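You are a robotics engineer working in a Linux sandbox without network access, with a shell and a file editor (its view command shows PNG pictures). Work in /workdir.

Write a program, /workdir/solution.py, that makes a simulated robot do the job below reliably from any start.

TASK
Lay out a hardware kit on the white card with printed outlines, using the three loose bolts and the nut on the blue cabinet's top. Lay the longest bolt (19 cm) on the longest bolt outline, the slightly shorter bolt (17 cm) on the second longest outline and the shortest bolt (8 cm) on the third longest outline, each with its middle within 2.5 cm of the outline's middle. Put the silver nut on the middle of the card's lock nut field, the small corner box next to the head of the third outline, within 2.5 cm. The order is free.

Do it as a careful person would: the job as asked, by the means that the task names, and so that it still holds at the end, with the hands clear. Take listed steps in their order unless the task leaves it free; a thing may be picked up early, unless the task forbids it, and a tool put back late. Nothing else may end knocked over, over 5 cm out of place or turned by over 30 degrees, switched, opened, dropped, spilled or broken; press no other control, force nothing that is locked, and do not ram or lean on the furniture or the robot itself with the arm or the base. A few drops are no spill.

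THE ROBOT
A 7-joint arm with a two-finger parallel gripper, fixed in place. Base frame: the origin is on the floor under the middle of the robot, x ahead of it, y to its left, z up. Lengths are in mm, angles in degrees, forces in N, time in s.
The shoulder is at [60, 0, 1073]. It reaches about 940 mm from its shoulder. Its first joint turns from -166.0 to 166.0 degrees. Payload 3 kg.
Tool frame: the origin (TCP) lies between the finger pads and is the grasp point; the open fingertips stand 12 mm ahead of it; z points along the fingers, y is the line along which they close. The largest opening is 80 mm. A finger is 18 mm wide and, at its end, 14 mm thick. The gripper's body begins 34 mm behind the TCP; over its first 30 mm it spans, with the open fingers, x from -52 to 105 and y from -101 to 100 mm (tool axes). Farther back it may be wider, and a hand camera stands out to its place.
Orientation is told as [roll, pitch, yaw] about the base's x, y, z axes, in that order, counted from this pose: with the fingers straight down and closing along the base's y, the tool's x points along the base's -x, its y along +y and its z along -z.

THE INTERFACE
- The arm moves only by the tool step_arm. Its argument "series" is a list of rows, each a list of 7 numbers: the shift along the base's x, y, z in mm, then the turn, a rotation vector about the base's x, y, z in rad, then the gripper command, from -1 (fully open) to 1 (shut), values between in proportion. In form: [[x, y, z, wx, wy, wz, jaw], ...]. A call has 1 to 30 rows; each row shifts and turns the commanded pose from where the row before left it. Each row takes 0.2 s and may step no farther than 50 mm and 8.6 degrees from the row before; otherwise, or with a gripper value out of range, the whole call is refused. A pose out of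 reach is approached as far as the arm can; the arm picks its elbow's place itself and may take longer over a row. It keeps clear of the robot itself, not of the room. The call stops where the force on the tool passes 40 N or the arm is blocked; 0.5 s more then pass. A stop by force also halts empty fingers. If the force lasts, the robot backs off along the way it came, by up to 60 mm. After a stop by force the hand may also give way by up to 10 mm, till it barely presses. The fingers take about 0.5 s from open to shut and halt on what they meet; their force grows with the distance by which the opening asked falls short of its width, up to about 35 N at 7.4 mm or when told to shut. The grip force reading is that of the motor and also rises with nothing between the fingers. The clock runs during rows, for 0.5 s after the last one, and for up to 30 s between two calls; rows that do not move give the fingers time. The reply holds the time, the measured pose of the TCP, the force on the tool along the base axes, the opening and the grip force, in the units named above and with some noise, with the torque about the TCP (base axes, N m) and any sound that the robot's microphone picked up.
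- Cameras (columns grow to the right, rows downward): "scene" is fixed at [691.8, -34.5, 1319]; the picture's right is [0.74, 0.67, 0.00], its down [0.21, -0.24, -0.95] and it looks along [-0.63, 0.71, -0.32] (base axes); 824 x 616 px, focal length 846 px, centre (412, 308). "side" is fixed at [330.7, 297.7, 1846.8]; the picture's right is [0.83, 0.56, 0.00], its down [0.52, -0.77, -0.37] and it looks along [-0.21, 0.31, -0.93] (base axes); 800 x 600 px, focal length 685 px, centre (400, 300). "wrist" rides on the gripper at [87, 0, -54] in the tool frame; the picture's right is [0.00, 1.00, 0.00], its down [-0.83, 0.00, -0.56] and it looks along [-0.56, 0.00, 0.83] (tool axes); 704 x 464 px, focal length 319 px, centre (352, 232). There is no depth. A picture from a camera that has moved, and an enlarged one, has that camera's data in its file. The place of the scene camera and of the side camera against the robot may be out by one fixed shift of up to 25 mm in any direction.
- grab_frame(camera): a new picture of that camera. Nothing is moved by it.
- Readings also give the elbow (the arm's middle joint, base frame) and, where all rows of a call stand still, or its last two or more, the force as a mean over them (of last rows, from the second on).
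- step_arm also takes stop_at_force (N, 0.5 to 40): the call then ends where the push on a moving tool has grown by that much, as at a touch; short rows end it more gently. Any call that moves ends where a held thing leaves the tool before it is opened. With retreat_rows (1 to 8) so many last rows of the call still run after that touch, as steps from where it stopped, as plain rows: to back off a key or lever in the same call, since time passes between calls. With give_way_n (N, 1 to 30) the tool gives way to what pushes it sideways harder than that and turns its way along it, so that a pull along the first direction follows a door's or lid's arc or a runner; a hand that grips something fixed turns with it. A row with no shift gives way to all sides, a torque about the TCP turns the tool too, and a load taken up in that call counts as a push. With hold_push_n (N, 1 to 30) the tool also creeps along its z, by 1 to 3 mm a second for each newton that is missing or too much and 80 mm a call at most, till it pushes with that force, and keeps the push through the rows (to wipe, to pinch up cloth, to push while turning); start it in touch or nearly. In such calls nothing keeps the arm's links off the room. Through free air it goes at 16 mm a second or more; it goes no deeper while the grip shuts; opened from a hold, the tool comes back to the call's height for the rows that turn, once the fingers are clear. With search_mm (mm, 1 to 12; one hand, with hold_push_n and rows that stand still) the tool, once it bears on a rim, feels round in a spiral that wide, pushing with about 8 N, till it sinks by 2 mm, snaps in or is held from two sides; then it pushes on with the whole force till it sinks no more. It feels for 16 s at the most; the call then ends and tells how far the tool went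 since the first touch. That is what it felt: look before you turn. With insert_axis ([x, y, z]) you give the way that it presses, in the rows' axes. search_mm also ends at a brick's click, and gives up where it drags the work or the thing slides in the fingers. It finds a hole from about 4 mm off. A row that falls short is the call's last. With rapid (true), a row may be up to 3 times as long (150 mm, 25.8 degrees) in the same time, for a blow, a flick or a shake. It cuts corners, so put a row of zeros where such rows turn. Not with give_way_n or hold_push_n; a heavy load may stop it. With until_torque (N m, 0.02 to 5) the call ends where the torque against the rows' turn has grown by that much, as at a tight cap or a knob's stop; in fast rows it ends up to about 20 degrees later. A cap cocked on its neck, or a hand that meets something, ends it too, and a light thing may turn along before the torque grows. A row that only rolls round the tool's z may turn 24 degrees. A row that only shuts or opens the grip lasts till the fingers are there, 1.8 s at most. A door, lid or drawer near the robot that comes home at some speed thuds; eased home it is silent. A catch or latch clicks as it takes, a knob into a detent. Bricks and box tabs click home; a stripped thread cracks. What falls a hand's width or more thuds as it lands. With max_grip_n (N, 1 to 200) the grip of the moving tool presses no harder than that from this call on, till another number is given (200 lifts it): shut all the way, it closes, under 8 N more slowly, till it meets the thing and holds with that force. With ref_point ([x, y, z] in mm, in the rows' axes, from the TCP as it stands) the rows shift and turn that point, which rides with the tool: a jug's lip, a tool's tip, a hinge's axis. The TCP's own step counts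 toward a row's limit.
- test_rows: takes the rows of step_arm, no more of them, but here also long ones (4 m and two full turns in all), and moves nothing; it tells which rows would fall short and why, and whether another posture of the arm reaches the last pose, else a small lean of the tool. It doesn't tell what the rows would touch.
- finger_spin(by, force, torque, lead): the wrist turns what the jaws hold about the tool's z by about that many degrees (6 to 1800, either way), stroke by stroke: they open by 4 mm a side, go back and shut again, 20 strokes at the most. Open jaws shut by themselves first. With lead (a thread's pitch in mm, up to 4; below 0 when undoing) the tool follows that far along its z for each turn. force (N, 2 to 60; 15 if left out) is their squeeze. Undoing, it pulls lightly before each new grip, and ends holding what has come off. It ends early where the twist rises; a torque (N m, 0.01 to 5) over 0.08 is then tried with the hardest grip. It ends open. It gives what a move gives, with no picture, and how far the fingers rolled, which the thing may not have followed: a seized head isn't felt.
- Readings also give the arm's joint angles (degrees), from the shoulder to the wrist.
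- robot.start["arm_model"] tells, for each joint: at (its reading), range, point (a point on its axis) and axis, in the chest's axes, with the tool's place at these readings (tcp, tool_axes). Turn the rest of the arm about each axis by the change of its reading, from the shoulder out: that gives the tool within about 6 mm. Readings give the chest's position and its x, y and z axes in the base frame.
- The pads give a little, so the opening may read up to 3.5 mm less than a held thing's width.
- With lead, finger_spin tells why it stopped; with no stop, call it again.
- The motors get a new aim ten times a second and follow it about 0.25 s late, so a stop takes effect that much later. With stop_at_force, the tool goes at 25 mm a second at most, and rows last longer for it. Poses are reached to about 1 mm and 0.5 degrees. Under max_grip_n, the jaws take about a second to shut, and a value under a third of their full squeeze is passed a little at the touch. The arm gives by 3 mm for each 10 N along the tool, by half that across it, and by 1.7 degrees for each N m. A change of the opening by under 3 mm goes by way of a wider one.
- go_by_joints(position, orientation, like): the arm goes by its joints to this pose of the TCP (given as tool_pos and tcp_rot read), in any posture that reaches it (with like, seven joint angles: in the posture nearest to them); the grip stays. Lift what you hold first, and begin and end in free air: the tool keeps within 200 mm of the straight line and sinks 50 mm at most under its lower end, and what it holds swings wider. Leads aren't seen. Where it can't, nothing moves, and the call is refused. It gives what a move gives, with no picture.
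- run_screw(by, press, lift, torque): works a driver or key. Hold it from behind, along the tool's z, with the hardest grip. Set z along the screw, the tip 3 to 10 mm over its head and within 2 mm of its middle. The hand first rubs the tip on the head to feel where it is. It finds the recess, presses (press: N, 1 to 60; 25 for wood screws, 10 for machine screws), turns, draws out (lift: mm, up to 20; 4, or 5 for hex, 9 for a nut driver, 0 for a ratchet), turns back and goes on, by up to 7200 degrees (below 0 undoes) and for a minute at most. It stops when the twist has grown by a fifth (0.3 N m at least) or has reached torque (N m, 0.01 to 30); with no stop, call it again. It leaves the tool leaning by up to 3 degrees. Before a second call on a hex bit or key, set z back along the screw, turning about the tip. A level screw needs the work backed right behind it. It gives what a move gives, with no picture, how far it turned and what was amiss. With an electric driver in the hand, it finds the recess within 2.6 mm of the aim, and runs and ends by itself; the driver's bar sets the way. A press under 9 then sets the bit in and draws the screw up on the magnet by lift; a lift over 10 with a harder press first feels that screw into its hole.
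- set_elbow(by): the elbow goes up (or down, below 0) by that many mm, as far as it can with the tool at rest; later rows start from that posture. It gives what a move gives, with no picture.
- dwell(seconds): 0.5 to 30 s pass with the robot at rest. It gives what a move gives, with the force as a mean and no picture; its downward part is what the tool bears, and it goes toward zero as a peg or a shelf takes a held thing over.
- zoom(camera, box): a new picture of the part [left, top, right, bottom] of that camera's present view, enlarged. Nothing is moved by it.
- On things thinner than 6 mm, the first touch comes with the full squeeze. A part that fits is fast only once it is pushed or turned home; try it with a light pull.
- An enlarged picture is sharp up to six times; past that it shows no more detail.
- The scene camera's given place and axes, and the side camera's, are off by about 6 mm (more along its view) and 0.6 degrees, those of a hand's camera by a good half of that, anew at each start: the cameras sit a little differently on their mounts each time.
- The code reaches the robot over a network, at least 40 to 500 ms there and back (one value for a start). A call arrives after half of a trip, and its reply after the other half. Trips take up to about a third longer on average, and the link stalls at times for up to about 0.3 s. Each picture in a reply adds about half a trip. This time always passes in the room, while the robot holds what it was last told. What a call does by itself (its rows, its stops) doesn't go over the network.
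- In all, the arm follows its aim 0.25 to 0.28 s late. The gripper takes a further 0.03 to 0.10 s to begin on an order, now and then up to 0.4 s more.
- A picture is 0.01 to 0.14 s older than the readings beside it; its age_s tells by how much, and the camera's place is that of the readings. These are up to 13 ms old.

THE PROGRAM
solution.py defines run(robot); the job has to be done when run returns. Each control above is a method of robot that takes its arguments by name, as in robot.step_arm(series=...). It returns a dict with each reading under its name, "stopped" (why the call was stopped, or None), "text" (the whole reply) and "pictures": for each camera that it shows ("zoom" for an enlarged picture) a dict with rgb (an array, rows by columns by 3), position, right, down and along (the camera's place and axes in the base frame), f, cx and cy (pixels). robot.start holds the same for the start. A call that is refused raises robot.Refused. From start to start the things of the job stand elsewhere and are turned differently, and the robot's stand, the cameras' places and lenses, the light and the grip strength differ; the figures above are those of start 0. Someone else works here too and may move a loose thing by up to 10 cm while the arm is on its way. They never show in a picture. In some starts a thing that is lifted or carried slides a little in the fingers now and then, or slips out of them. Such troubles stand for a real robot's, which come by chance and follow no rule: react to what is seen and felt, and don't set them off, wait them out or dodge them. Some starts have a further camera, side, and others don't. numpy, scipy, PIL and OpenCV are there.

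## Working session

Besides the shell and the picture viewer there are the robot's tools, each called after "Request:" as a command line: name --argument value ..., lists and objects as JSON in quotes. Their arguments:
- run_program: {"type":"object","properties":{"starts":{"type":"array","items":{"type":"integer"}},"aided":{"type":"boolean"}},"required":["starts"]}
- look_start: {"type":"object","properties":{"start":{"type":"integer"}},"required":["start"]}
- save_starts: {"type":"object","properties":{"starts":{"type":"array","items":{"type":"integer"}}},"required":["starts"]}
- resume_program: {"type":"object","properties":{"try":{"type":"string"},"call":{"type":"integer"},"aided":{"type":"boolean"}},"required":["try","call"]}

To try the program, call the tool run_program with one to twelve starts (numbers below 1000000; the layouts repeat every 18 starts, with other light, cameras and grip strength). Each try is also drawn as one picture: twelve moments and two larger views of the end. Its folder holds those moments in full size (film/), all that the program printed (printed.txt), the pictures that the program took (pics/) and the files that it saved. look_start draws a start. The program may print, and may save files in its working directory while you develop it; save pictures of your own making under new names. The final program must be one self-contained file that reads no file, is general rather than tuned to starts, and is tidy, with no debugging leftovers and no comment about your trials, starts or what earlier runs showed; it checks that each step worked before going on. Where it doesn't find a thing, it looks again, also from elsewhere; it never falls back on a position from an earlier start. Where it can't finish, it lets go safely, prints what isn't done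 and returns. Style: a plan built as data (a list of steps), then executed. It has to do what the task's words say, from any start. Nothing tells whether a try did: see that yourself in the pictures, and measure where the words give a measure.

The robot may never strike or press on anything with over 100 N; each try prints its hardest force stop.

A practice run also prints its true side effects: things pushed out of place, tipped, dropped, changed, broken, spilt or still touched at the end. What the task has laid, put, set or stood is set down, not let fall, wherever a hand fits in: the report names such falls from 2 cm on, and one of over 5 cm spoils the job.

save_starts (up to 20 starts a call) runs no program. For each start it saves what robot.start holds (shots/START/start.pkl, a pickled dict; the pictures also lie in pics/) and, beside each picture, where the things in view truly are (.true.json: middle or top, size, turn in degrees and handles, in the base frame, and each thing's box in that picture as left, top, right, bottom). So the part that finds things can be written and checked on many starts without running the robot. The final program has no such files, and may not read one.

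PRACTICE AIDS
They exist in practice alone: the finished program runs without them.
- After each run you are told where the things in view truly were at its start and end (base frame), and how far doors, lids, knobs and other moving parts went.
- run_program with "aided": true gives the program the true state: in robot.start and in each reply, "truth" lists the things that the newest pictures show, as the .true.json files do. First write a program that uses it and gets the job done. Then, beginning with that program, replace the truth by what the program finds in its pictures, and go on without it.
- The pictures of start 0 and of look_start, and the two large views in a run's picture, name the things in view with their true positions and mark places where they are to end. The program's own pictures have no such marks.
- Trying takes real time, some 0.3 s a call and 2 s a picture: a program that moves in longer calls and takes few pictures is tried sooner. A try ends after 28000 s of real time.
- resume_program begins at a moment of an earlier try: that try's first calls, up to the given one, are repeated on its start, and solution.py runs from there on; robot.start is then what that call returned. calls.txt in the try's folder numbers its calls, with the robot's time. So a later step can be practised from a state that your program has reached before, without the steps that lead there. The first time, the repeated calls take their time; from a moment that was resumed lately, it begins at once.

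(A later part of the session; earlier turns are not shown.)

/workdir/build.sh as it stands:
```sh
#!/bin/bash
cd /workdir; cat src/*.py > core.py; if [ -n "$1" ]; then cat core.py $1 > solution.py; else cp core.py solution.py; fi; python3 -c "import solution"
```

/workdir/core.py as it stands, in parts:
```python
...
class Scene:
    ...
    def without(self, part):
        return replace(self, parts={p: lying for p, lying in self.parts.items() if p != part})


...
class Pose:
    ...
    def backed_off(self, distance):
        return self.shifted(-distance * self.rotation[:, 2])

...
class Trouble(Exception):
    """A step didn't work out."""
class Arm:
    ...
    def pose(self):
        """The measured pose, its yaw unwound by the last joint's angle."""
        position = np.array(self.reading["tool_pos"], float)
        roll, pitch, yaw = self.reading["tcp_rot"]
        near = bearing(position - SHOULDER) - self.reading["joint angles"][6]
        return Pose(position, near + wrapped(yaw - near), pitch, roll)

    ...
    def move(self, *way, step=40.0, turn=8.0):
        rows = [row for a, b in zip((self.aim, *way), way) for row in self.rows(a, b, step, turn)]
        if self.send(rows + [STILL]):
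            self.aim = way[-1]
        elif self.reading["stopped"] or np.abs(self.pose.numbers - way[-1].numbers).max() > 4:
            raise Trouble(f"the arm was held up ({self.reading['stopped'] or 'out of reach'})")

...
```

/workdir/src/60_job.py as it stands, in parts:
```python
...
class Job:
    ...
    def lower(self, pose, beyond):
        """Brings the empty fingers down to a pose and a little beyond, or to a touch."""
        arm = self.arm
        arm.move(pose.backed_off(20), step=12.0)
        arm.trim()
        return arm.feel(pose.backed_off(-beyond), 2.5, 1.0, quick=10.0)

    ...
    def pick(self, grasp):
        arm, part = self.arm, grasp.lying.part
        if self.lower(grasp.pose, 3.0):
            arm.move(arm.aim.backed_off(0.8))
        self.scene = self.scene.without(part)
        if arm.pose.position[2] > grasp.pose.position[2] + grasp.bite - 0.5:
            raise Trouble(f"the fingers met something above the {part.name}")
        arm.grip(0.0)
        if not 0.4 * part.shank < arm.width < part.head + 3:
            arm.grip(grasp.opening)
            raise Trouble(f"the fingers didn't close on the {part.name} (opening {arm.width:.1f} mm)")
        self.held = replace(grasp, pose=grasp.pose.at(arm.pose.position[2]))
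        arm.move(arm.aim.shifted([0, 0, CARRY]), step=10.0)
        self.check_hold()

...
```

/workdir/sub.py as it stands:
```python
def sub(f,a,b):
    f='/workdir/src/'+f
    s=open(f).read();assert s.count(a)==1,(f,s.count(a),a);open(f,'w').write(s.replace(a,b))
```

```bash
cd /workdir && awk '/lay lock/{n++} n>=1' runs/009_start4/dev.txt | cut -c1-200 | grep -v "^  obs.*seco" | head -70;  awk '/lay lock/{n++} n>=1' runs/009_start12/dev.txt | cut -c1-200 | head -24; grep -A7 "^pick" runs/009_start{5,6,9}/dev.txt | grep -E "pick|stopped| w (8|9|1[0-9]|20)\." | cut -c15-150 | awk 'NR%1==0' | grep -A3 -E "bite [2-4]"
```

```text
lay lock nut
    step 183.5 8  [512.8, 556.4, 1085.3] [0.1, -21.9, 45.1] w 79.8 F [-0.5, -0.1, -0.5] j7 -3.2 
  obs#14 0.5s card  | lock e2.8,0.1,0 f0.90 s1.00 SURE
    step 186.2 3  [533.4, 576.2, 1014.2] [0.1, -22.0, 45.1] w 36.0 F [-1.0, -0.4, 0.4] j7 -6.3 
pick [545.6 589.8 973.4  45.  -22.    0. ] open 36.0 bite 2.3 room 15 stretch 608
    step 187.8 4  [541.3, 583.8, 991.0] [0.1, -22.0, 45.1] w 36.0 F [-0.4, 0.2, -0.2] j7 -7.0 
    step 189.1 2  [539.9, 584.8, 992.5] [0.1, -22.0, 45.1] w 36.0 F [-0.2, -0.4, 0.1] j7 -6.8 
    step 193.2 17 2.5 [545.8, 592.2, 974.8] [0.1, -22.0, 45.1] w 36.0 F [-0.4, 0.0, 0.4] j7 -7.0 stopped in row 17: the force on the tool changed by as much as was ask
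    step 194.4 2  [545.5, 592.4, 975.9] [0.1, -22.0, 45.1] w 35.8 F [0.2, -0.6, 0.1] j7 -7.0 
  TROUBLE in pick the fingers met something above the lock nut
  TROUBLE in lay the fingers met something above the lock nut
recover
    step 196.0 4  [533.8, 580.1, 1017.0] [0.1, -22.0, 45.1] w 35.8 F [0.7, -0.2, -0.5] j7 -5.4 
check
    step 198.8 10  [331.3, 417.3, 1180.4] [0.1, 6.0, 45.1] w 80.1 F [-0.5, -1.2, -0.2] j7 15.5 
lay lock nut
    step 204.9 8  [514.9, 558.7, 1086.5] [0.0, -21.9, 45.1] w 80.1 F [-1.0, -0.5, -0.4] j7 -3.2 
  obs#16 0.5s card  | lock e3.1,-0.0,0 f0.90 s1.00 SURE
    step 207.7 3  [535.7, 576.7, 1015.9] [-0.1, -21.7, 45.2] w 36.0 F [0.2, 0.8, 0.1] j7 -6.2 
pick [545.9 590.1 973.4  45.  -22.    0. ] open 36.0 bite 2.3 room 15 stretch 609
    step 209.3 4  [541.2, 584.1, 992.5] [-0.1, -21.7, 45.2] w 36.0 F [-0.5, -0.1, -0.1] j7 -6.7 
    step 210.5 2  [540.2, 585.0, 991.7] [-0.1, -22.3, 44.7] w 36.0 F [0.7, 0.6, 0.3] j7 -6.1 
    step 214.2 17 2.5 [544.6, 591.1, 974.8] [0.0, -22.2, 44.7] w 36.0 F [-0.4, 0.4, 0.5] j7 -6.3 stopped in row 14: the force on the tool changed by as much as was ask
    step 215.4 2  [544.6, 589.9, 975.8] [0.0, -22.3, 44.7] w 36.0 F [0.0, 0.1, -0.4] j7 -6.4 
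  TROUBLE in pick the fingers met something above the lock nut
  TROUBLE in lay the fingers met something above the lock nut
recover
    step 217.0 4  [532.6, 578.8, 1017.5] [-0.1, -22.3, 44.7] w 36.0 F [0.6, 2.0, -0.7] j7 -4.7 
check
    step 219.8 10  [334.2, 415.1, 1178.7] [-0.1, 5.8, 45.0] w 80.2 F [0.2, -0.5, 0.7] j7 15.4 
lay lock nut
    step 225.5 8  [516.3, 558.3, 1088.1] [0.2, -21.8, 45.3] w 80.2 F [1.0, 0.2, -0.4] j7 -3.7 
  obs#18 0.8s card  | lock e3.1,-0.0,0 f0.90 s1.00 SURE
    step 228.6 3  [535.9, 577.0, 1013.8] [0.2, -21.9, 45.3] w 36.0 F [0.0, -1.1, 0.0] j7 -6.7 
pick [545.9 590.1 973.4  45.  -22.    0. ] open 36.0 bite 2.3 room 15 stretch 609
    step 230.2 4  [542.0, 584.0, 990.2] [0.2, -21.9, 45.3] w 36.0 F [-0.3, -0.5, 0.0] j7 -7.4 
    step 231.5 2  [541.1, 584.8, 992.5] [0.2, -22.0, 44.8] w 36.0 F [-0.1, 0.4, 0.0] j7 -6.5 
    step 235.6 17 2.5 [545.8, 590.6, 974.8] [-0.3, -22.0, 45.0] w 36.1 F [0.7, -0.2, 1.1] j7 -6.5 stopped in row 17: the force on the tool changed by as much as was ask
    step 236.9 2  [545.7, 591.0, 975.9] [-0.3, -22.0, 45.0] w 35.9 F [-0.3, 0.4, 0.0] j7 -6.4 
  TROUBLE in pick the fingers met something above the lock nut
  TROUBLE in lay the fingers met something above the lock nut
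recover
    step 238.5 4  [533.4, 578.5, 1017.6] [-0.3, -22.0, 45.0] w 35.9 F [-0.2, -0.2, -1.1] j7 -4.8 
check
    step 241.3 10  [331.6, 419.1, 1177.1] [-0.1, 5.8, 44.9] w 80.0 F [0.3, -0.7, -0.1] j7 15.7 
lay lock nut
    step 247.6 8  [513.3, 559.6, 1086.3] [-0.1, -22.0, 45.0] w 80.0 F [-0.8, -0.3, 0.3] j7 -2.8 
  obs#20 0.7s card  | lock e3.2,0.0,0 f0.91 s1.00 SURE
    step 250.6 3  [536.0, 580.9, 1015.3] [-0.1, -22.0, 45.0] w 35.6 F [-0.5, -0.4, -0.1] j7 -5.8 
pick [545.9 590.2 973.4  45.  -22.    0. ] open 36.0 bite 2.3 room 15 stretch 609
    step 252.2 4  [540.4, 586.6, 992.2] [-0.1, -22.0, 45.0] w 35.6 F [0.4, 0.0, 0.3] j7 -6.3 
    step 253.4 2  [540.4, 584.6, 992.2] [-0.1, -22.0, 45.0] w 35.6 F [0.0, 0.2, -0.1] j7 -6.5 
    step 257.3 17 2.5 [546.3, 589.6, 974.8] [-0.1, -22.0, 45.0] w 35.6 F [-0.8, -0.6, 0.1] j7 -7.6 stopped in row 15: the force on the tool changed by as much as was ask
    step 258.5 2  [546.1, 589.7, 974.8] [-0.1, -22.0, 45.0] w 35.6 F [-0.3, -0.7, 1.1] j7 -7.6 
    step 260.1 3  [545.8, 589.5, 974.8] [-0.1, -22.0, 45.0] w 20.7 F [0.2, 0.3, 0.3] j7 -7.5 
    step 261.9 5  [545.1, 589.7, 1012.0] [-0.1, -22.0, 45.0] w 20.7 F [0.1, -0.4, -0.9] j7 -6.1 
carry_to_outline
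    step 265.6 14  [260.0, 451.0, 1011.2] [0.4, -22.2, 44.8] w 20.7 F [-0.5, -0.9, -0.3] j7 48.1 
  obs#21 0.9s card [0.5 0.6]
    step 268.2 2  [260.8, 452.3, 1011.3] [0.4, -22.2, 44.8] w 20.7 F [0.1, -0.1, -1.0] j7 47.9 
set_down [261.7 453.3 977.8  45.  -22.    0. ] room 312
    step 269.6 3  [259.7, 453.0, 1001.0] [0.4, -22.2, 44.8] w 20.7 F [-0.1, -0.3, 0.0] j7 48.4 
    step 270.8 2  [261.5, 452.7, 1001.9] [-0.2, -21.7, 45.0] w 20.7 F [0.0, -0.1, 0.4] j7 47.7 
    step 274.9 21 4.0 [262.0, 453.0, 977.5] [-0.1, -21.7, 45.0] w 20.7 F [-0.7, 0.1, 0.3] j7 48.3 stopped in row 16: the force on the tool changed by as much as was ask
let_go
    step 276.1 2  [262.1, 453.4, 978.5] [-0.1, -21.7, 45.0] w 20.7 F [0.1, -0.2, 0.0] j7 48.3 
    step 277.8 3  [262.1, 453.4, 978.5] [-0.1, -21.7, 45.0] w 30.6 F [-0.2, -0.2, -0.2] j7 48.3 
    step 279.4 4  [250.1, 441.1, 1020.2] [-0.1, -21.7, 45.0] w 30.6 F [0.1, 0.2, -0.2] j7 48.9 
check
    step 281.4 6  [335.0, 415.9, 1177.6] [0.2, 5.6, 45.1] w 79.9 F [0.1, 0.2, -0.6] j7 17.2 
lay lock nut
    step 195.0 9  [806.3, -9.3, 1088.9] [0.3, -21.6, -0.1] w 79.7 F [-0.5, -0.1, 0.2] j7 -9.7 
  obs#16 0.6s card  | lock e-1.6,0.9,-0 f0.93 s1.00 SURE
    step 197.5 3  [835.4, -11.0, 1017.3] [0.3, -21.8, -0.1] w 36.4 F [-0.1, -0.3, -0.4] j7 -11.6 
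pick [853.1  -9.4 974.9   0.  -22.    0. ] open 36.0 bite 2.3 room 15 stretch 637
    step 199.2 4  [845.4, -9.7, 994.1] [0.3, -21.9, -0.1] w 36.4 F [-0.3, 0.2, 0.3] j7 -11.8 
    step 200.3 2  [845.3, -9.9, 993.6] [0.3, -21.8, -0.1] w 36.4 F [-1.1, -0.2, -0.3] j7 -11.9 
    step 204.5 17 2.5 [853.4, -8.8, 974.8] [0.2, -21.8, -0.1] w 36.3 F [-0.7, -0.5, 1.0] j7 -11.9 stopped in row 17: the force on the tool changed by as much as was ask
    step 205.6 2  [853.1, -8.9, 975.9] [0.3, -21.8, -0.1] w 36.5 F [-0.4, 0.4, 0.1] j7 -11.9 
    step 207.0 3  [853.1, -8.9, 975.8] [0.3, -21.8, -0.1] w 20.5 F [0.2, -0.2, 0.9] j7 -11.9 
    step 208.7 5  [853.8, -9.0, 1013.9] [0.3, -21.9, -0.1] w 20.5 F [-0.6, 0.5, 0.1] j7 -10.8 
carry_to_outline
    step 212.5 15  [617.4, 227.2, 1014.1] [0.1, -21.9, 0.0] w 20.5 F [0.3, 0.6, 0.5] j7 33.3 
  obs#17 1.0s card [-0.3  0.8]
    step 214.8 2  [616.9, 227.2, 1013.9] [0.1, -21.9, -0.1] w 20.5 F [0.9, 0.0, -0.9] j7 33.4 
set_down [616.8 227.  978.8   0.  -22.    0. ] room 240
    step 216.1 3  [617.0, 227.1, 1001.8] [0.1, -21.9, -0.1] w 20.5 F [1.1, 0.0, -0.3] j7 33.3 
    step 217.2 2  [616.5, 225.8, 1003.3] [0.1, -21.9, -0.1] w 20.5 F [0.5, 1.0, 0.3] j7 33.3 
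    step 221.7 21 4.0 [616.9, 226.5, 978.4] [0.1, -21.9, -0.1] w 20.3 F [0.2, 0.3, 0.7] j7 33.0 stopped in row 19: the force on the tool changed by as much as was ask
let_go
    step 222.8 2  [617.1, 226.4, 979.4] [0.1, -21.9, -0.1] w 20.3 F [-0.8, 0.3, -0.2] j7 33.0 
    step 224.3 3  [617.1, 226.4, 979.4] [0.1, -21.9, -0.1] w 30.2 F [-0.2, -0.5, 0.8] j7 33.0 
    step 225.8 4  [599.9, 225.9, 1019.5] [0.1, -21.9, -0.1] w 30.2 F [-0.6, -0.4, 0.1] j7 36.3 
check
5/dev.txt:pick [597.5 140.1 974.3 -90.3   0.   -3. ] open 24.0 bite 3.7 room 93 stretch 491
5/dev.txt-    step 148.4 17 2.5 [597.0, 139.5, 974.4] [-3.1, 0.1, -90.6] w 24.2 F [0.9, 0.2, -0.6] j7 97.9 stopped in row 15: the force 
5/dev.txt-    step 151.2 3  [597.3, 139.7, 975.2] [-3.1, 0.1, -90.6] w 8.5 F [0.0, 0.9, -0.6] j7 97.9 
5/dev.txt-    step 153.1 5  [597.9, 140.0, 1013.2] [-3.1, 0.1, -90.6] w 8.5 F [-0.1, 0.3, -0.9] j7 100.1 
--
6/dev.txt:pick [681.  -66.6 975.9 -89.9   0.   -3. ] open 24.0 bite 4.0 room 59 stretch 559
6/dev.txt-    step 134.6 17 2.5 [680.3, -64.7, 974.4] [-2.9, 0.0, -89.9] w 23.9 F [-0.1, 0.4, 0.4] j7 76.3 stopped in row 17: the force 
6/dev.txt-    step 137.1 3  [680.2, -66.0, 975.3] [-2.9, 0.1, -89.9] w 8.8 F [-1.5, 0.4, -0.9] j7 76.2 
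6/dev.txt-    step 138.7 5  [680.9, -65.0, 1013.4] [-2.9, 0.0, -89.9] w 8.8 F [-0.1, 0.6, -1.0] j7 77.3 
--
9/dev.txt:pick [733.7  76.  974.1  89.9   0.    3. ] open 24.0 bite 3.7 room 58 stretch 611
9/dev.txt-    step 143.3 17 2.5 [733.6, 75.6, 974.5] [2.9, 0.1, 89.7] w 23.7 F [-1.2, 0.4, 0.3] j7 -79.5 stopped in row 15: the force on
9/dev.txt-    step 145.9 3  [733.7, 75.6, 975.2] [2.8, 0.1, 89.7] w 8.5 F [-0.2, 0.7, -0.9] j7 -79.5 
9/dev.txt-    step 147.6 5  [733.7, 74.5, 1012.9] [2.8, 0.1, 89.7] w 8.5 F [0.2, -0.2, -0.8] j7 -79.9 
9/dev.txt:pick [846.8  65.2 973.6   0.  -15.    0. ] open 36.0 bite 3.3 room 13 stretch 656
9/dev.txt-    step 188.2 17 2.5 [846.6, 65.9, 974.3] [-0.4, -15.0, 0.2] w 36.5 F [-0.9, 0.0, 0.3] j7 4.2 stopped in row 14: the force on
9/dev.txt-    step 190.8 3  [846.6, 65.8, 975.2] [-0.4, -15.0, 0.2] w 18.3 F [0.4, -0.8, -0.4] j7 4.2 
9/dev.txt-    step 192.6 5  [846.3, 66.3, 1012.8] [-0.4, -15.0, 0.2] w 18.3 F [-0.5, 1.3, 0.1] j7 4.3 
```

```bash
cd /workdir && python3 - <<'E'
from sub import sub
sub('60_job.py','''        if self.lower(grasp.pose, 3.0):
            arm.move(arm.aim.backed_off(0.8))
        self.scene = self.scene.without(part)
        if arm.pose.position[2] > grasp.pose.position[2] + grasp.bite - 0.5:
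            raise Trouble(f"the fingers met something above the {part.name}")
''','''        touched = self.lower(grasp.pose, 3.5)
        self.scene = self.scene.without(part)
        if arm.pose.position[2] > grasp.pose.position[2] + grasp.bite + 1.5:
            raise Trouble(f"the fingers met something above the {part.name}")
        if touched and grasp.bite > 4:
            arm.move(arm.aim.backed_off(0.8))
''')
E
./build.sh dev_tail.py
```

```text
(no output)
```

Request:
run_program --starts '[20,26,28,31,32,33,34,35]' --aided true

```text
start 20: the program ran to its end; ended at 212 s after 94 calls; force stops 0; side effects: none; picture: runs/010_start20/film.png
truly, at the start (base frame, mm): counted extra long bolt middle [350.0, 609.0, 968.0], turned 45.0 degrees; next card extra long bolt field top [380.0, 448.0, 963.0], turned -45.0 degrees; counted long bolt middle [618.0, 378.0, 968.0], turned 45.0 degrees; next card long bolt field top [342.0, 426.0, 963.0], turned -45.0 degrees; spare medium bolt middle [184.0, 681.0, 967.0], turned 135.0 degrees; next card medium bolt field top [286.0, 426.0, 963.0], turned -45.0 degrees; counted lock nut middle [498.0, 430.0, 966.0], turned 140.0 degrees; next card lock nut field top [240.0, 410.0, 963.0], turned -45.0 degrees; next kit card middle [337.0, 399.0, 961.0], turned -45.0 degrees; top parts cabinet drawer middle [259.0, 400.0, 863.0], slid to 0.0 (shut 0.0, open 375.0)
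truly, at the end (base frame, mm): counted extra long bolt middle [379.0, 447.0, 970.0], turned -45.0 degrees; next card extra long bolt field top [380.0, 448.0, 963.0], turned -45.0 degrees; counted long bolt middle [343.0, 426.0, 970.0], turned -45.0 degrees; next card long bolt field top [342.0, 426.0, 963.0], turned -45.0 degrees; spare medium bolt middle [285.0, 427.0, 969.0], turned -45.0 degrees; next card medium bolt field top [286.0, 426.0, 963.0], turned -45.0 degrees; counted lock nut middle [237.0, 407.0, 969.0], turned 141.0 degrees; next card lock nut field top [240.0, 410.0, 963.0], turned -45.0 degrees; next kit card middle [337.0, 399.0, 961.0], turned -45.0 degrees; top parts cabinet drawer middle [259.0, 400.0, 863.0], slid to 0.0 (shut 0.0, open 375.0); second parts cabinet drawer middle [259.0, 400.0, 755.0], slid to 0.0 (shut 0.0, open 375.0)
truly, parts that move: top parts cabinet drawer slides from 0 (shut) to 375 (open) mm: 0 at the start, 0 to 0 on the way, 0 at the end; second parts cabinet drawer slides from 0 (shut) to 375 (open) mm: 0 at the start, 0 to 0 on the way, 0 at the end; third parts cabinet drawer slides from 0 (shut) to 375 (open) mm: 0 at the start, 0 to 0 on the way, 0 at the end
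done: the longest bolt lies on its outline, 2 mm off
done: the second longest bolt lies on its outline, 1 mm off
done: the shortest bolt lies on its outline, 1 mm off
done: the lock nut lies on its outline, 4 mm off

start 26: the program ran to its end; ended at 196 s after 94 calls; force stops 0; side effects: none; picture: runs/010_start26/film.png
truly, at the start (base frame, mm): counted extra long bolt middle [311.0, 578.0, 968.0], turned 45.0 degrees; next card extra long bolt field top [410.0, 488.0, 963.0], turned -45.0 degrees; counted long bolt middle [480.0, 262.0, 968.0], turned 45.0 degrees; next card long bolt field top [373.0, 467.0, 963.0], turned -45.0 degrees; spare medium bolt middle [281.0, 695.0, 967.0], turned 135.0 degrees; next card medium bolt field top [317.0, 467.0, 963.0], turned -45.0 degrees; counted lock nut middle [593.0, 497.0, 966.0], turned 21.0 degrees; next card lock nut field top [270.0, 450.0, 963.0], turned -45.0 degrees; next kit card middle [367.0, 439.0, 961.0], turned -45.0 degrees; top parts cabinet drawer middle [294.0, 435.0, 863.0], slid to 0.0 (shut 0.0, open 375.0); second parts cabinet drawer middle [294.0, 435.0, 755.0], slid to 0.0 (shut 0.0, open 375.0)
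truly, at the end (base frame, mm): counted extra long bolt middle [410.0, 490.0, 970.0], turned -45.0 degrees; next card extra long bolt field top [411.0, 488.0, 963.0], turned -45.0 degrees; counted long bolt middle [373.0, 468.0, 970.0], turned -45.0 degrees; next card long bolt field top [373.0, 467.0, 963.0], turned -45.0 degrees; spare medium bolt middle [317.0, 467.0, 969.0], turned -45.0 degrees; next card medium bolt field top [317.0, 467.0, 963.0], turned -45.0 degrees; counted lock nut middle [268.0, 447.0, 969.0], turned 22.0 degrees; next card lock nut field top [271.0, 450.0, 963.0], turned -45.0 degrees; next kit card middle [367.0, 439.0, 961.0], turned -45.0 degrees; top parts cabinet drawer middle [294.0, 435.0, 863.0], slid to 0.0 (shut 0.0, open 375.0); second parts cabinet drawer middle [294.0, 435.0, 755.0], slid to 0.0 (shut 0.0, open 375.0)
truly, parts that move: top parts cabinet drawer slides from 0 (shut) to 375 (open) mm: 0 at the start, 0 to 0 on the way, 0 at the end; second parts cabinet drawer slides from 0 (shut) to 375 (open) mm: 0 at the start, 0 to 0 on the way, 0 at the end; third parts cabinet drawer slides from 0 (shut) to 375 (open) mm: 0 at the start, 0 to 0 on the way, 0 at the end; fourth parts cabinet drawer slides from 0 (shut) to 375 (open) mm: 0 at the start, 0 to 0 on the way, 0 at the end
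done: the longest bolt lies on its outline, 2 mm off
done: the second longest bolt lies on its outline, 1 mm off
done: the shortest bolt lies on its outline, 1 mm off
done: the lock nut lies on its outline, 5 mm off

start 28: the program ran to its end; ended at 203 s after 94 calls; force stops 0; side effects: none; picture: runs/010_start28/film.png
truly, at the start (base frame, mm): counted extra long bolt middle [708.0, 391.0, 968.0], turned 0.0 degrees; next card extra long bolt field top [594.0, 154.0, 963.0], turned -90.0 degrees; counted long bolt middle [701.0, -50.0, 968.0], turned 0.0 degrees; next card long bolt field top [553.0, 165.0, 963.0], turned -90.0 degrees; spare medium bolt middle [630.0, 317.0, 967.0], turned 90.0 degrees; next card medium bolt field top [513.0, 205.0, 963.0], turned -90.0 degrees; counted lock nut middle [707.0, 10.0, 966.0], turned -174.0 degrees; next card lock nut field top [468.0, 226.0, 963.0], turned -90.0 degrees; next kit card middle [529.0, 150.0, 961.0], turned -90.0 degrees; top parts cabinet drawer middle [516.0, 150.0, 863.0], slid to 0.0 (shut 0.0, open 375.0); second parts cabinet drawer middle [516.0, 150.0, 755.0], slid to 0.0 (shut 0.0, open 375.0)
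truly, at the end (base frame, mm): counted extra long bolt middle [594.0, 155.0, 970.0], turned -90.0 degrees; next card extra long bolt field top [594.0, 154.0, 963.0], turned -90.0 degrees; counted long bolt middle [553.0, 164.0, 970.0], turned -90.0 degrees; next card long bolt field top [553.0, 165.0, 963.0], turned -90.0 degrees; spare medium bolt middle [514.0, 208.0, 969.0], turned -90.0 degrees; next card medium bolt field top [513.0, 205.0, 963.0], turned -90.0 degrees; counted lock nut middle [466.0, 227.0, 969.0], turned 180.0 degrees; next card lock nut field top [468.0, 226.0, 963.0], turned -90.0 degrees; next kit card middle [529.0, 150.0, 961.0], turned -90.0 degrees; top parts cabinet drawer middle [516.0, 150.0, 863.0], slid to 0.0 (shut 0.0, open 375.0); second parts cabinet drawer middle [516.0, 150.0, 755.0], slid to 0.0 (shut 0.0, open 375.0)
truly, parts that move: top parts cabinet drawer slides from 0 (shut) to 375 (open) mm: 0 at the start, 0 to 0 on the way, 0 at the end; second parts cabinet drawer slides from 0 (shut) to 375 (open) mm: 0 at the start, 0 to 0 on the way, 0 at the end; third parts cabinet drawer slides from 0 (shut) to 375 (open) mm: 0 at the start, 0 to 0 on the way, 0 at the end
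done: the longest bolt lies on its outline, 1 mm off
done: the second longest bolt lies on its outline, 2 mm off
done: the shortest bolt lies on its outline, 1 mm off
done: the lock nut lies on its outline, 2 mm off

start 31: the program ran to its end; ended at 197 s after 94 calls; force stops 0; side effects: none; picture: runs/010_start31/film.png
truly, at the start (base frame, mm): counted extra long bolt middle [254.0, 634.0, 968.0], turned 45.0 degrees; next card extra long bolt field top [374.0, 454.0, 963.0], turned -45.0 degrees; counted long bolt middle [445.0, 306.0, 968.0], turned 45.0 degrees; next card long bolt field top [336.0, 433.0, 963.0], turned -45.0 degrees; spare medium bolt middle [167.0, 681.0, 967.0], turned 135.0 degrees; next card medium bolt field top [280.0, 433.0, 963.0], turned -45.0 degrees; counted lock nut middle [506.0, 425.0, 966.0], turned -5.0 degrees; next card lock nut field top [233.0, 416.0, 963.0], turned -45.0 degrees; next kit card middle [330.0, 405.0, 961.0], turned -45.0 degrees
truly, at the end (base frame, mm): counted extra long bolt middle [373.0, 455.0, 970.0], turned -45.0 degrees; next card extra long bolt field top [374.0, 454.0, 963.0], turned -45.0 degrees; counted long bolt middle [336.0, 432.0, 970.0], turned -45.0 degrees; next card long bolt field top [336.0, 433.0, 963.0], turned -45.0 degrees; spare medium bolt middle [279.0, 433.0, 969.0], turned -45.0 degrees; next card medium bolt field top [280.0, 433.0, 963.0], turned -45.0 degrees; counted lock nut middle [230.0, 414.0, 969.0], turned -14.0 degrees; next card lock nut field top [233.0, 416.0, 963.0], turned -45.0 degrees; next kit card middle [330.0, 405.0, 961.0], turned -45.0 degrees; top parts cabinet drawer middle [259.0, 400.0, 863.0], slid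 to 0.0 (shut 0.0, open 375.0)
truly, parts that move: top parts cabinet drawer slides from 0 (shut) to 375 (open) mm: 0 at the start, 0 to 0 on the way, 0 at the end
done: the longest bolt lies on its outline, 1 mm off
done: the second longest bolt lies on its outline, 2 mm off
done: the shortest bolt lies on its outline, 1 mm off
done: the lock nut lies on its outline, 4 mm off

start 32: the program ran to its end; ended at 291 s after 132 calls; force stops 0; side effects: none; picture: runs/010_start32/film.png
truly, at the start (base frame, mm): counted extra long bolt middle [291.0, 701.0, 968.0], turned 45.0 degrees; next card extra long bolt field top [403.0, 566.0, 963.0], turned -45.0 degrees; counted long bolt middle [511.0, 474.0, 968.0], turned 45.0 degrees; next card long bolt field top [365.0, 545.0, 963.0], turned -45.0 degrees; spare medium bolt middle [492.0, 557.0, 967.0], turned 135.0 degrees; next card medium bolt field top [309.0, 545.0, 963.0], turned -45.0 degrees; counted lock nut middle [614.0, 530.0, 966.0], turned 97.0 degrees; next card lock nut field top [262.0, 529.0, 963.0], turned -45.0 degrees
truly, at the end (base frame, mm): counted extra long bolt middle [410.0, 563.0, 970.0], turned -45.0 degrees; next card extra long bolt field top [411.0, 566.0, 963.0], turned -45.0 degrees; counted long bolt middle [374.0, 542.0, 970.0], turned -45.0 degrees; next card long bolt field top [373.0, 544.0, 963.0], turned -45.0 degrees; spare medium bolt middle [319.0, 542.0, 969.0], turned -45.0 degrees; next card medium bolt field top [317.0, 544.0, 963.0], turned -45.0 degrees; counted lock nut middle [268.0, 526.0, 969.0], turned 106.0 degrees; next card lock nut field top [271.0, 527.0, 963.0], turned -45.0 degrees; next kit card middle [368.0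, 516.0, 961.0], turned -45.0 degrees; top parts cabinet drawer middle [294.0, 506.0, 863.0], slid to 0.0 (shut 0.0, open 375.0); second parts cabinet drawer middle [294.0, 506.0, 755.0], slid to 0.0 (shut 0.0, open 375.0)
truly, parts that move: top parts cabinet drawer slides from 0 (shut) to 375 (open) mm: 0 at the start, 0 to 0 on the way, 0 at the end; second parts cabinet drawer slides from 0 (shut) to 375 (open) mm: 0 at the start, 0 to 0 on the way, 0 at the end
lay second longest bolt: the arm was held up (stopped in row 15: the held thing left the tool; the commanded pose is now the measured one)
lay shortest bolt: there is no room on the outline of the shortest bolt
done: the longest bolt lies on its outline, 4 mm off
done: the second longest bolt lies on its outline, 2 mm off
done: the shortest bolt lies on its outline, 4 mm off
done: the lock nut lies on its outline, 3 mm off

start 33: the program ran to its end; ended at 209 s after 94 calls; force stops 0; side effects: none; picture: runs/010_start33/film.png
truly, at the start (base frame, mm): counted extra long bolt middle [621.0, 440.0, 968.0], turned 0.0 degrees; next card extra long bolt field top [685.0, 249.0, 963.0], turned -90.0 degrees; counted long bolt middle [557.0, -46.0, 968.0], turned 0.0 degrees; next card long bolt field top [644.0, 260.0, 963.0], turned -90.0 degrees; spare medium bolt middle [740.0, 292.0, 967.0], turned 90.0 degrees; next card medium bolt field top [604.0, 300.0, 963.0], turned -90.0 degrees; counted lock nut middle [776.0, 132.0, 966.0], turned -171.0 degrees; next card lock nut field top [559.0, 321.0, 963.0], turned -90.0 degrees; next kit card middle [620.0, 245.0, 961.0], turned -90.0 degrees
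truly, at the end (base frame, mm): counted extra long bolt middle [686.0, 245.0, 970.0], turned -89.0 degrees; next card extra long bolt field top [685.0, 249.0, 963.0], turned -90.0 degrees; counted long bolt middle [644.0, 258.0, 970.0], turned -90.0 degrees; next card long bolt field top [644.0, 260.0, 963.0], turned -90.0 degrees; spare medium bolt middle [604.0, 300.0, 969.0], turned -90.0 degrees; next card medium bolt field top [604.0, 300.0, 963.0], turned -90.0 degrees; counted lock nut middle [558.0, 323.0, 969.0], turned -164.0 degrees; next card lock nut field top [559.0, 321.0, 963.0], turned -90.0 degrees; next kit card middle [620.0, 245.0, 961.0], turned -90.0 degrees; top parts cabinet drawer middle [566.0, 200.0, 863.0], slid to 0.0 (shut 0.0, open 375.0)
truly, parts that move: top parts cabinet drawer slides from 0 (shut) to 375 (open) mm: 0 at the start, 0 to 0 on the way, 0 at the end
done: the longest bolt lies on its outline, 4 mm off
done: the second longest bolt lies on its outline, 2 mm off
done: the shortest bolt lies on its outline, 1 mm off
done: the lock nut lies on its outline, 1 mm off

start 34: the program ran to its end; ended at 212 s after 93 calls; force stops 0; side effects: none; picture: runs/010_start34/film.png
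truly, at the start (base frame, mm): counted extra long bolt middle [231.0, 644.0, 968.0], turned 45.0 degrees; next card extra long bolt field top [343.0, 484.0, 963.0], turned -45.0 degrees; counted long bolt middle [456.0, 375.0, 968.0], turned 45.0 degrees; next card long bolt field top [306.0, 463.0, 963.0], turned -45.0 degrees; spare medium bolt middle [175.0, 711.0, 967.0], turned 135.0 degrees; next card medium bolt field top [249.0, 463.0, 963.0], turned -45.0 degrees; counted lock nut middle [418.0, 500.0, 966.0], turned 172.0 degrees; next card lock nut field top [203.0, 447.0, 963.0], turned -45.0 degrees; next kit card middle [300.0, 436.0, 961.0], turned -45.0 degrees; top parts cabinet drawer middle [223.0, 435.0, 863.0], slid to 0.0 (shut 0.0, open 375.0)
truly, at the end (base frame, mm): counted extra long bolt middle [342.0, 487.0, 970.0], turned -45.0 degrees; next card extra long bolt field top [343.0, 484.0, 963.0], turned -45.0 degrees; counted long bolt middle [307.0, 461.0, 970.0], turned -45.0 degrees; next card long bolt field top [306.0, 463.0, 963.0], turned -45.0 degrees; spare medium bolt middle [247.0, 463.0, 969.0], turned -46.0 degrees; next card medium bolt field top [249.0, 463.0, 963.0], turned -45.0 degrees; counted lock nut middle [201.0, 444.0, 969.0], turned -179.0 degrees; next card lock nut field top [203.0, 447.0, 963.0], turned -45.0 degrees; next kit card middle [300.0, 436.0, 961.0], turned -45.0 degrees; top parts cabinet drawer middle [223.0, 435.0, 863.0], slid to 0.0 (shut 0.0, open 375.0); second parts cabinet drawer middle [223.0, 435.0, 755.0], slid to 0.0 (shut 0.0, open 375.0)
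truly, parts that move: top parts cabinet drawer slides from 0 (shut) to 375 (open) mm: 0 at the start, 0 to 0 on the way, 0 at the end; second parts cabinet drawer slides from 0 (shut) to 375 (open) mm: 0 at the start, 0 to 0 on the way, 0 at the end; third parts cabinet drawer slides from 0 (shut) to 375 (open) mm: 0 at the start, 0 to 0 on the way, 0 at the end; fourth parts cabinet drawer slides from 0 (shut) to 375 (open) mm: 0 at the start, 0 to 0 on the way, 0 at the end
done: the longest bolt lies on its outline, 3 mm off
done: the second longest bolt lies on its outline, 3 mm off
done: the shortest bolt lies on its outline, 3 mm off
done: the lock nut lies on its outline, 4 mm off

start 35: the program ran to its end; ended at 209 s after 94 calls; force stops 0; side effects: none; picture: runs/010_start35/film.png
truly, at the start (base frame, mm): counted extra long bolt middle [117.0, 591.0, 968.0], turned 45.0 degrees; next card extra long bolt field top [319.0, 537.0, 963.0], turned -45.0 degrees; counted long bolt middle [482.0, 419.0, 968.0], turned 45.0 degrees; next card long bolt field top [282.0, 516.0, 963.0], turned -45.0 degrees; spare medium bolt middle [344.0, 692.0, 967.0], turned 135.0 degrees; next card medium bolt field top [225.0, 515.0, 963.0], turned -45.0 degrees; counted lock nut middle [479.0, 498.0, 966.0], turned 56.0 degrees; next card lock nut field top [179.0, 499.0, 963.0], turned -45.0 degrees; next kit card middle [276.0, 488.0, 961.0], turned -45.0 degrees
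truly, at the end (base frame, mm): counted extra long bolt middle [323.0, 534.0, 970.0], turned -45.0 degrees; next card extra long bolt field top [319.0, 537.0, 963.0], turned -45.0 degrees; counted long bolt middle [281.0, 517.0, 970.0], turned -45.0 degrees; next card long bolt field top [282.0, 516.0, 963.0], turned -45.0 degrees; spare medium bolt middle [223.0, 515.0, 969.0], turned -45.0 degrees; next card medium bolt field top [225.0, 515.0, 963.0], turned -45.0 degrees; counted lock nut middle [179.0, 497.0, 969.0], turned 46.0 degrees; next card lock nut field top [179.0, 499.0, 963.0], turned -45.0 degrees; next kit card middle [276.0, 488.0, 961.0], turned -45.0 degrees; top parts cabinet drawer middle [258.0, 471.0, 863.0], slid to 0.0 (shut 0.0, open 375.0); second parts cabinet drawer middle [258.0, 471.0, 755.0], slid to 0.0 (shut 0.0, open 375.0)
truly, parts that move: top parts cabinet drawer slides from 0 (shut) to 375 (open) mm: 0 at the start, 0 to 0 on the way, 0 at the end; second parts cabinet drawer slides from 0 (shut) to 375 (open) mm: 0 at the start, 0 to 0 on the way, 0 at the end; third parts cabinet drawer slides from 0 (shut) to 375 (open) mm: 0 at the start, 0 to 0 on the way, 0 at the end
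done: the longest bolt lies on its outline, 4 mm off
done: the second longest bolt lies on its outline, 1 mm off
done: the shortest bolt lies on its outline, 2 mm off
done: the lock nut lies on its outline, 2 mm off
```

```bash
cd /workdir; awk '/lay second/{n++} n>=1' runs/010_start32/dev.txt | cut -c1-230 | head -85
```

```text
lay second longest bolt
    step 78.2 8  [507.1, 470.1, 1017.4] [3.1, 0.1, 45.0] w 80.1 F [0.1, -0.8, -0.6] j7 1.6 
  obs#8 3.9s card [-0.3 -0.4] | long e-1.2,0.3,-1 f0.88 s0.44 | seco e-0.2,0.4,-0 f0.99 s0.86 | shor e0.9,-4.6,-4 f0.94 s0.39
    step 83.8 2  [506.9, 468.9, 1017.5] [3.1, 0.1, 45.0] w 26.1 F [0.5, -0.7, -0.7] j7 1.5 
pick [506.7 469.7 973.6  45.    0.    3. ] open 26.0 bite 5.2 room 152 stretch 570
    step 85.3 4  [507.4, 470.2, 993.6] [3.1, 0.1, 45.0] w 26.1 F [0.9, -0.1, 0.0] j7 1.7 
    step 86.4 2  [507.4, 468.3, 993.6] [3.1, 0.1, 45.0] w 26.1 F [0.8, 0.0, -0.1] j7 1.6 
    step 90.3 18 2.5 [506.8, 468.7, 973.8] [3.1, 0.1, 45.0] w 26.1 F [0.2, 0.9, 0.9] j7 1.7 stopped in row 16: the force on the tool changed by as much as was ask
    step 91.4 2  [506.8, 468.7, 973.8] [3.1, 0.1, 45.0] w 26.1 F [-0.1, 0.1, 0.0] j7 1.7 
    step 92.9 3  [506.4, 468.8, 974.2] [2.8, -0.3, 45.0] w 11.5 F [-0.5, 0.2, -0.1] j7 2.0 
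    step 94.5 5  [508.3, 469.1, 1013.6] [2.8, -0.3, 45.0] w 11.5 F [-0.1, -0.4, -2.1] j7 1.8 
carry_to_outline
    step 98.0 16  [380.2, 539.1, 1013.6] [2.9, -0.4, -31.6] w 0.0 F [-1.4, 0.8, -0.9] j7 92.7 stopped in row 15: the held thing left the tool; the commanded pose is
  TROUBLE in carry_to_outline the arm was held up (stopped in row 15: the held thing left the tool; the commanded pose is now the measured one)
  TROUBLE in lay the arm was held up (stopped in row 15: the held thing left the tool; the commanded pose is now the measured one)
recover
carry_aside
    step 99.1 2  [381.6, 538.2, 1012.4] [2.9, -0.5, -31.6] w 0.0 F [0.6, -0.1, -0.1] j7 92.7 
    step 101.2 7  [473.4, 636.5, 1012.1] [3.0, -0.1, -31.6] w 0.0 F [0.6, 0.0, -0.3] j7 90.5 
set_down [472.6 637.9 974.2 -31.6   0.    3. ] room 11
    step 102.5 3  [473.5, 636.5, 998.7] [3.1, -0.2, -31.6] w 0.0 F [-0.3, 0.3, -0.5] j7 90.5 
    step 103.5 2  [472.6, 637.8, 997.7] [2.8, 0.2, -31.6] w 0.0 F [-0.6, 0.3, -0.2] j7 90.5 
    step 107.6 21 4.0 [473.4, 638.9, 973.0] [2.8, 0.2, -31.6] w 0.0 F [-0.4, -0.4, 0.1] j7 90.5 stopped in row 17: the force on the tool changed by as much as was ask
  TROUBLE in set_down the second longest bolt slipped out of the fingers
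    step 109.0 4  [472.2, 637.2, 1017.7] [2.8, 0.3, -31.6] w 0.0 F [0.5, 0.0, -1.1] j7 90.4 
check
    step 112.5 14  [329.1, 488.2, 1178.0] [0.1, 6.0, 45.0] w 79.5 F [0.6, 0.6, 0.3] j7 15.8 
  obs#9 3.9s card [-1.7  0. ] | seco e-0.8,-1.1,-1 f0.91 s1.00 SURE | shor e-0.6,-0.2,2 f0.99 s1.00 SURE | long e-0.4,-0.6,-1 f0.87 s1.00 SURE
lay shortest bolt
    step 120.7 15  [497.0, 555.2, 1019.2] [-3.1, 0.1, -42.4] w 79.5 F [0.7, -1.1, 0.0] j7 95.6 
  obs#10 4.0s card [-1.1 -0.9] | seco e-3.5,-0.0,1 f0.95 s0.56 | long e-4.1,0.4,1 f0.95 s0.55 | shor e-1.9,-0.1,-0 f0.98 s1.00 SURE
    step 126.8 2  [497.6, 555.2, 1018.8] [-3.1, 0.1, -44.8] w 24.4 F [0.5, -0.2, 0.1] j7 97.7 
pick [495.7 554.1 973.3 -45.1   0.   -3. ] open 24.0 bite 4.5 room 47 stretch 638
    step 128.4 4  [496.4, 554.0, 993.1] [-3.1, 0.1, -44.8] w 24.4 F [-0.3, 0.2, 0.4] j7 97.8 
    step 129.5 2  [496.7, 555.4, 993.0] [-2.7, -0.2, -45.3] w 24.4 F [-0.2, -0.4, -0.5] j7 98.5 
    step 133.5 18 2.5 [496.1, 555.3, 973.7] [-2.7, -0.2, -45.3] w 24.4 F [1.0, -0.1, 0.1] j7 98.6 stopped in row 17: the force on the tool changed by as much as was ask
    step 134.5 2  [496.2, 555.2, 974.8] [-2.7, -0.2, -45.3] w 24.4 F [0.1, -0.6, 0.0] j7 98.6 
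    step 136.0 3  [496.2, 555.2, 974.7] [-2.7, -0.2, -45.3] w 9.1 F [0.6, 0.0, -0.1] j7 98.6 
    step 137.6 5  [495.9, 554.5, 1012.3] [-2.7, -0.2, -45.3] w 9.1 F [0.3, 0.1, -0.3] j7 98.4 
carry_to_outline
  TROUBLE in carry_to_outline there is no room on the outline of the shortest bolt
  TROUBLE in lay there is no room on the outline of the shortest bolt
recover
carry_aside
    step 138.7 2  [496.0, 554.6, 1013.0] [-2.7, -0.2, -45.3] w 9.1 F [-0.1, 0.3, -0.3] j7 98.4 
    step 139.8 2  [508.2, 576.4, 1012.3] [-3.1, 0.1, -45.3] w 9.1 F [0.0, 0.3, 0.0] j7 98.6 
set_down [508.4 576.8 974.7 -45.3   0.   -3. ] room 22
    step 141.1 3  [508.1, 576.4, 998.4] [-3.1, 0.1, -45.3] w 9.1 F [0.8, -0.5, -0.8] j7 98.6 
    step 142.1 2  [508.1, 576.5, 998.4] [-3.1, 0.1, -45.3] w 9.1 F [0.5, 0.4, 0.3] j7 98.6 
    step 146.6 21 4.0 [508.6, 577.2, 974.9] [-3.1, 0.0, -45.3] w 9.1 F [0.3, -0.4, 0.6] j7 98.7 stopped in row 19: the force on the tool changed by as much as was ask
    step 148.1 5 3.0 [508.7, 577.2, 974.9] [-3.1, 0.0, -45.3] w 9.1 F [-0.2, 0.6, 0.6] j7 98.7 stopped in row 4: the force on the tool changed by as much as was aske
let_go
    step 149.2 2  [508.9, 577.2, 975.7] [-3.1, 0.1, -45.3] w 9.1 F [0.1, 0.2, -0.4] j7 98.6 
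    step 150.6 3  [508.9, 577.2, 975.8] [-3.1, 0.1, -45.3] w 17.8 F [-0.1, -0.2, -0.4] j7 98.6 
    step 152.1 4  [510.6, 580.6, 1019.7] [-3.1, 0.1, -45.3] w 17.8 F [1.1, 0.3, 0.1] j7 98.6 
check
    step 156.0 16  [335.2, 482.5, 1178.6] [0.3, 5.8, 44.9] w 79.4 F [0.3, 0.1, -0.2] j7 15.0 
  obs#11 3.7s card [-1.3 -0.2] | seco e-0.7,-1.2,-1 f0.91 s1.00 SURE | shor e-1.1,-0.1,4 f0.99 s1.00 SURE | long e0.1,-0.7,-1 f0.85 s1.00 SURE | lock e0.1,-0.4,0 f0.83 s0.29
lay lock nut
    step 162.9 11  [615.7, 531.9, 1015.6] [0.0, 0.1, 45.0] w 79.4 F [-0.3, 0.7, -0.5] j7 1.4 
  obs#12 1.7s card  | shor e2.6,-0.5,1 f0.93 s0.53 | lock e2.1,-1.7,0 f0.92 s1.00 SURE
    step 166.1 2  [615.4, 532.9, 1016.1] [0.0, 0.0, 45.0] w 36.0 F [-0.9, 0.4, -0.7] j7 1.5 
pick [615.4 532.3 971.7  45.    0.    0. ] open 36.0 bite 5.5 room 30 stretch 689
    step 167.5 4  [615.4, 532.1, 991.4] [0.0, 0.0, 45.0] w 36.0 F [0.3, 0.4, 0.0] j7 1.6 
    step 168.4 1  [615.3, 532.2, 991.5] [0.0, 0.0, 45.0] w 36.0 F [-0.1, 0.3, 0.2] j7 1.6 
    step 172.2 18 2.5 [615.3, 531.3, 972.4] [0.0, 0.0, 45.0] w 35.8 F [0.8, -0.4, 1.1] j7 1.7 stopped in row 16: the force on the tool changed by as much as was ask
    step 173.3 2  [615.4, 531.5, 973.4] [0.0, 0.0, 45.0] w 36.0 F [0.7, 0.8, 0.3] j7 1.7 
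    step 174.8 3  [615.5, 531.4, 973.3] [0.0, 0.0, 45.0] w 18.5 F [0.6, -0.4, 0.4] j7 1.7 
    step 176.5 5  [614.3, 530.7, 1011.5] [0.0, 0.0, 45.0] w 18.5 F [-0.3, 1.3, -0.3] j7 1.5 
carry_to_outline
    step 180.2 15  [266.8, 523.7, 1010.4] [0.0, 0.0, 45.0] w 18.5 F [-0.6, -0.7, -0.1] j7 25.5 
  obs#13 1.0s card [-0.6  0.6]
    step 182.6 2  [267.8, 524.6, 1010.3] [0.0, 0.0, 45.0] w 18.5 F [0.4, -0.1, 0.4] j7 25.5 
set_down [267.3 524.4 976.3  45.    0.    0. ] room 282
    step 183.9 3  [268.0, 524.7, 999.7] [0.0, 0.0, 45.0] w 18.5 F [0.1, 0.5, -0.2] j7 25.8 
    step 184.9 2  [266.9, 524.4, 1000.9] [0.0, 0.0, 45.0] w 18.5 F [0.5, -0.6, 0.5] j7 25.8 
    step 189.2 21 4.0 [267.1, 524.3, 975.9] [0.0, 0.0, 45.0] w 18.5 F [0.5, 0.0, 0.3] j7 26.5 stopped in row 18: the force on the tool changed by as much as was ask
let_go
    step 190.2 2  [266.9, 524.1, 976.8] [0.0, 0.0, 45.0] w 18.5 F [0.9, 0.3, 0.5] j7 26.5 
    step 191.7 3  [266.9, 524.1, 976.8] [0.0, 0.0, 45.0] w 30.0 F [0.1, -0.2, 0.3] j7 26.5 
    step 193.2 4  [267.1, 524.6, 1021.7] [0.0, 0.0, 45.0] w 30.0 F [-0.4, -0.2, 1.0] j7 25.3 
check
    step 195.1 6  [334.2, 483.5, 1178.8] [-0.1, 5.7, 45.3] w 79.8 F [0.0, 0.1, -0.8] j7 15.0 
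  obs#14 3.9s card [-1.1 -0.4] | seco e-0.3,-1.3,-1 f0.90 s1.00 SURE | shor e-1.3,-0.1,4 f0.99 s1.00 SURE | long e0.1,-0.8,-1 f0.86 s1.00 SURE | lock e-0.6,0.6,0 f0.87 s1.00 SURE
lay second longest bolt
```

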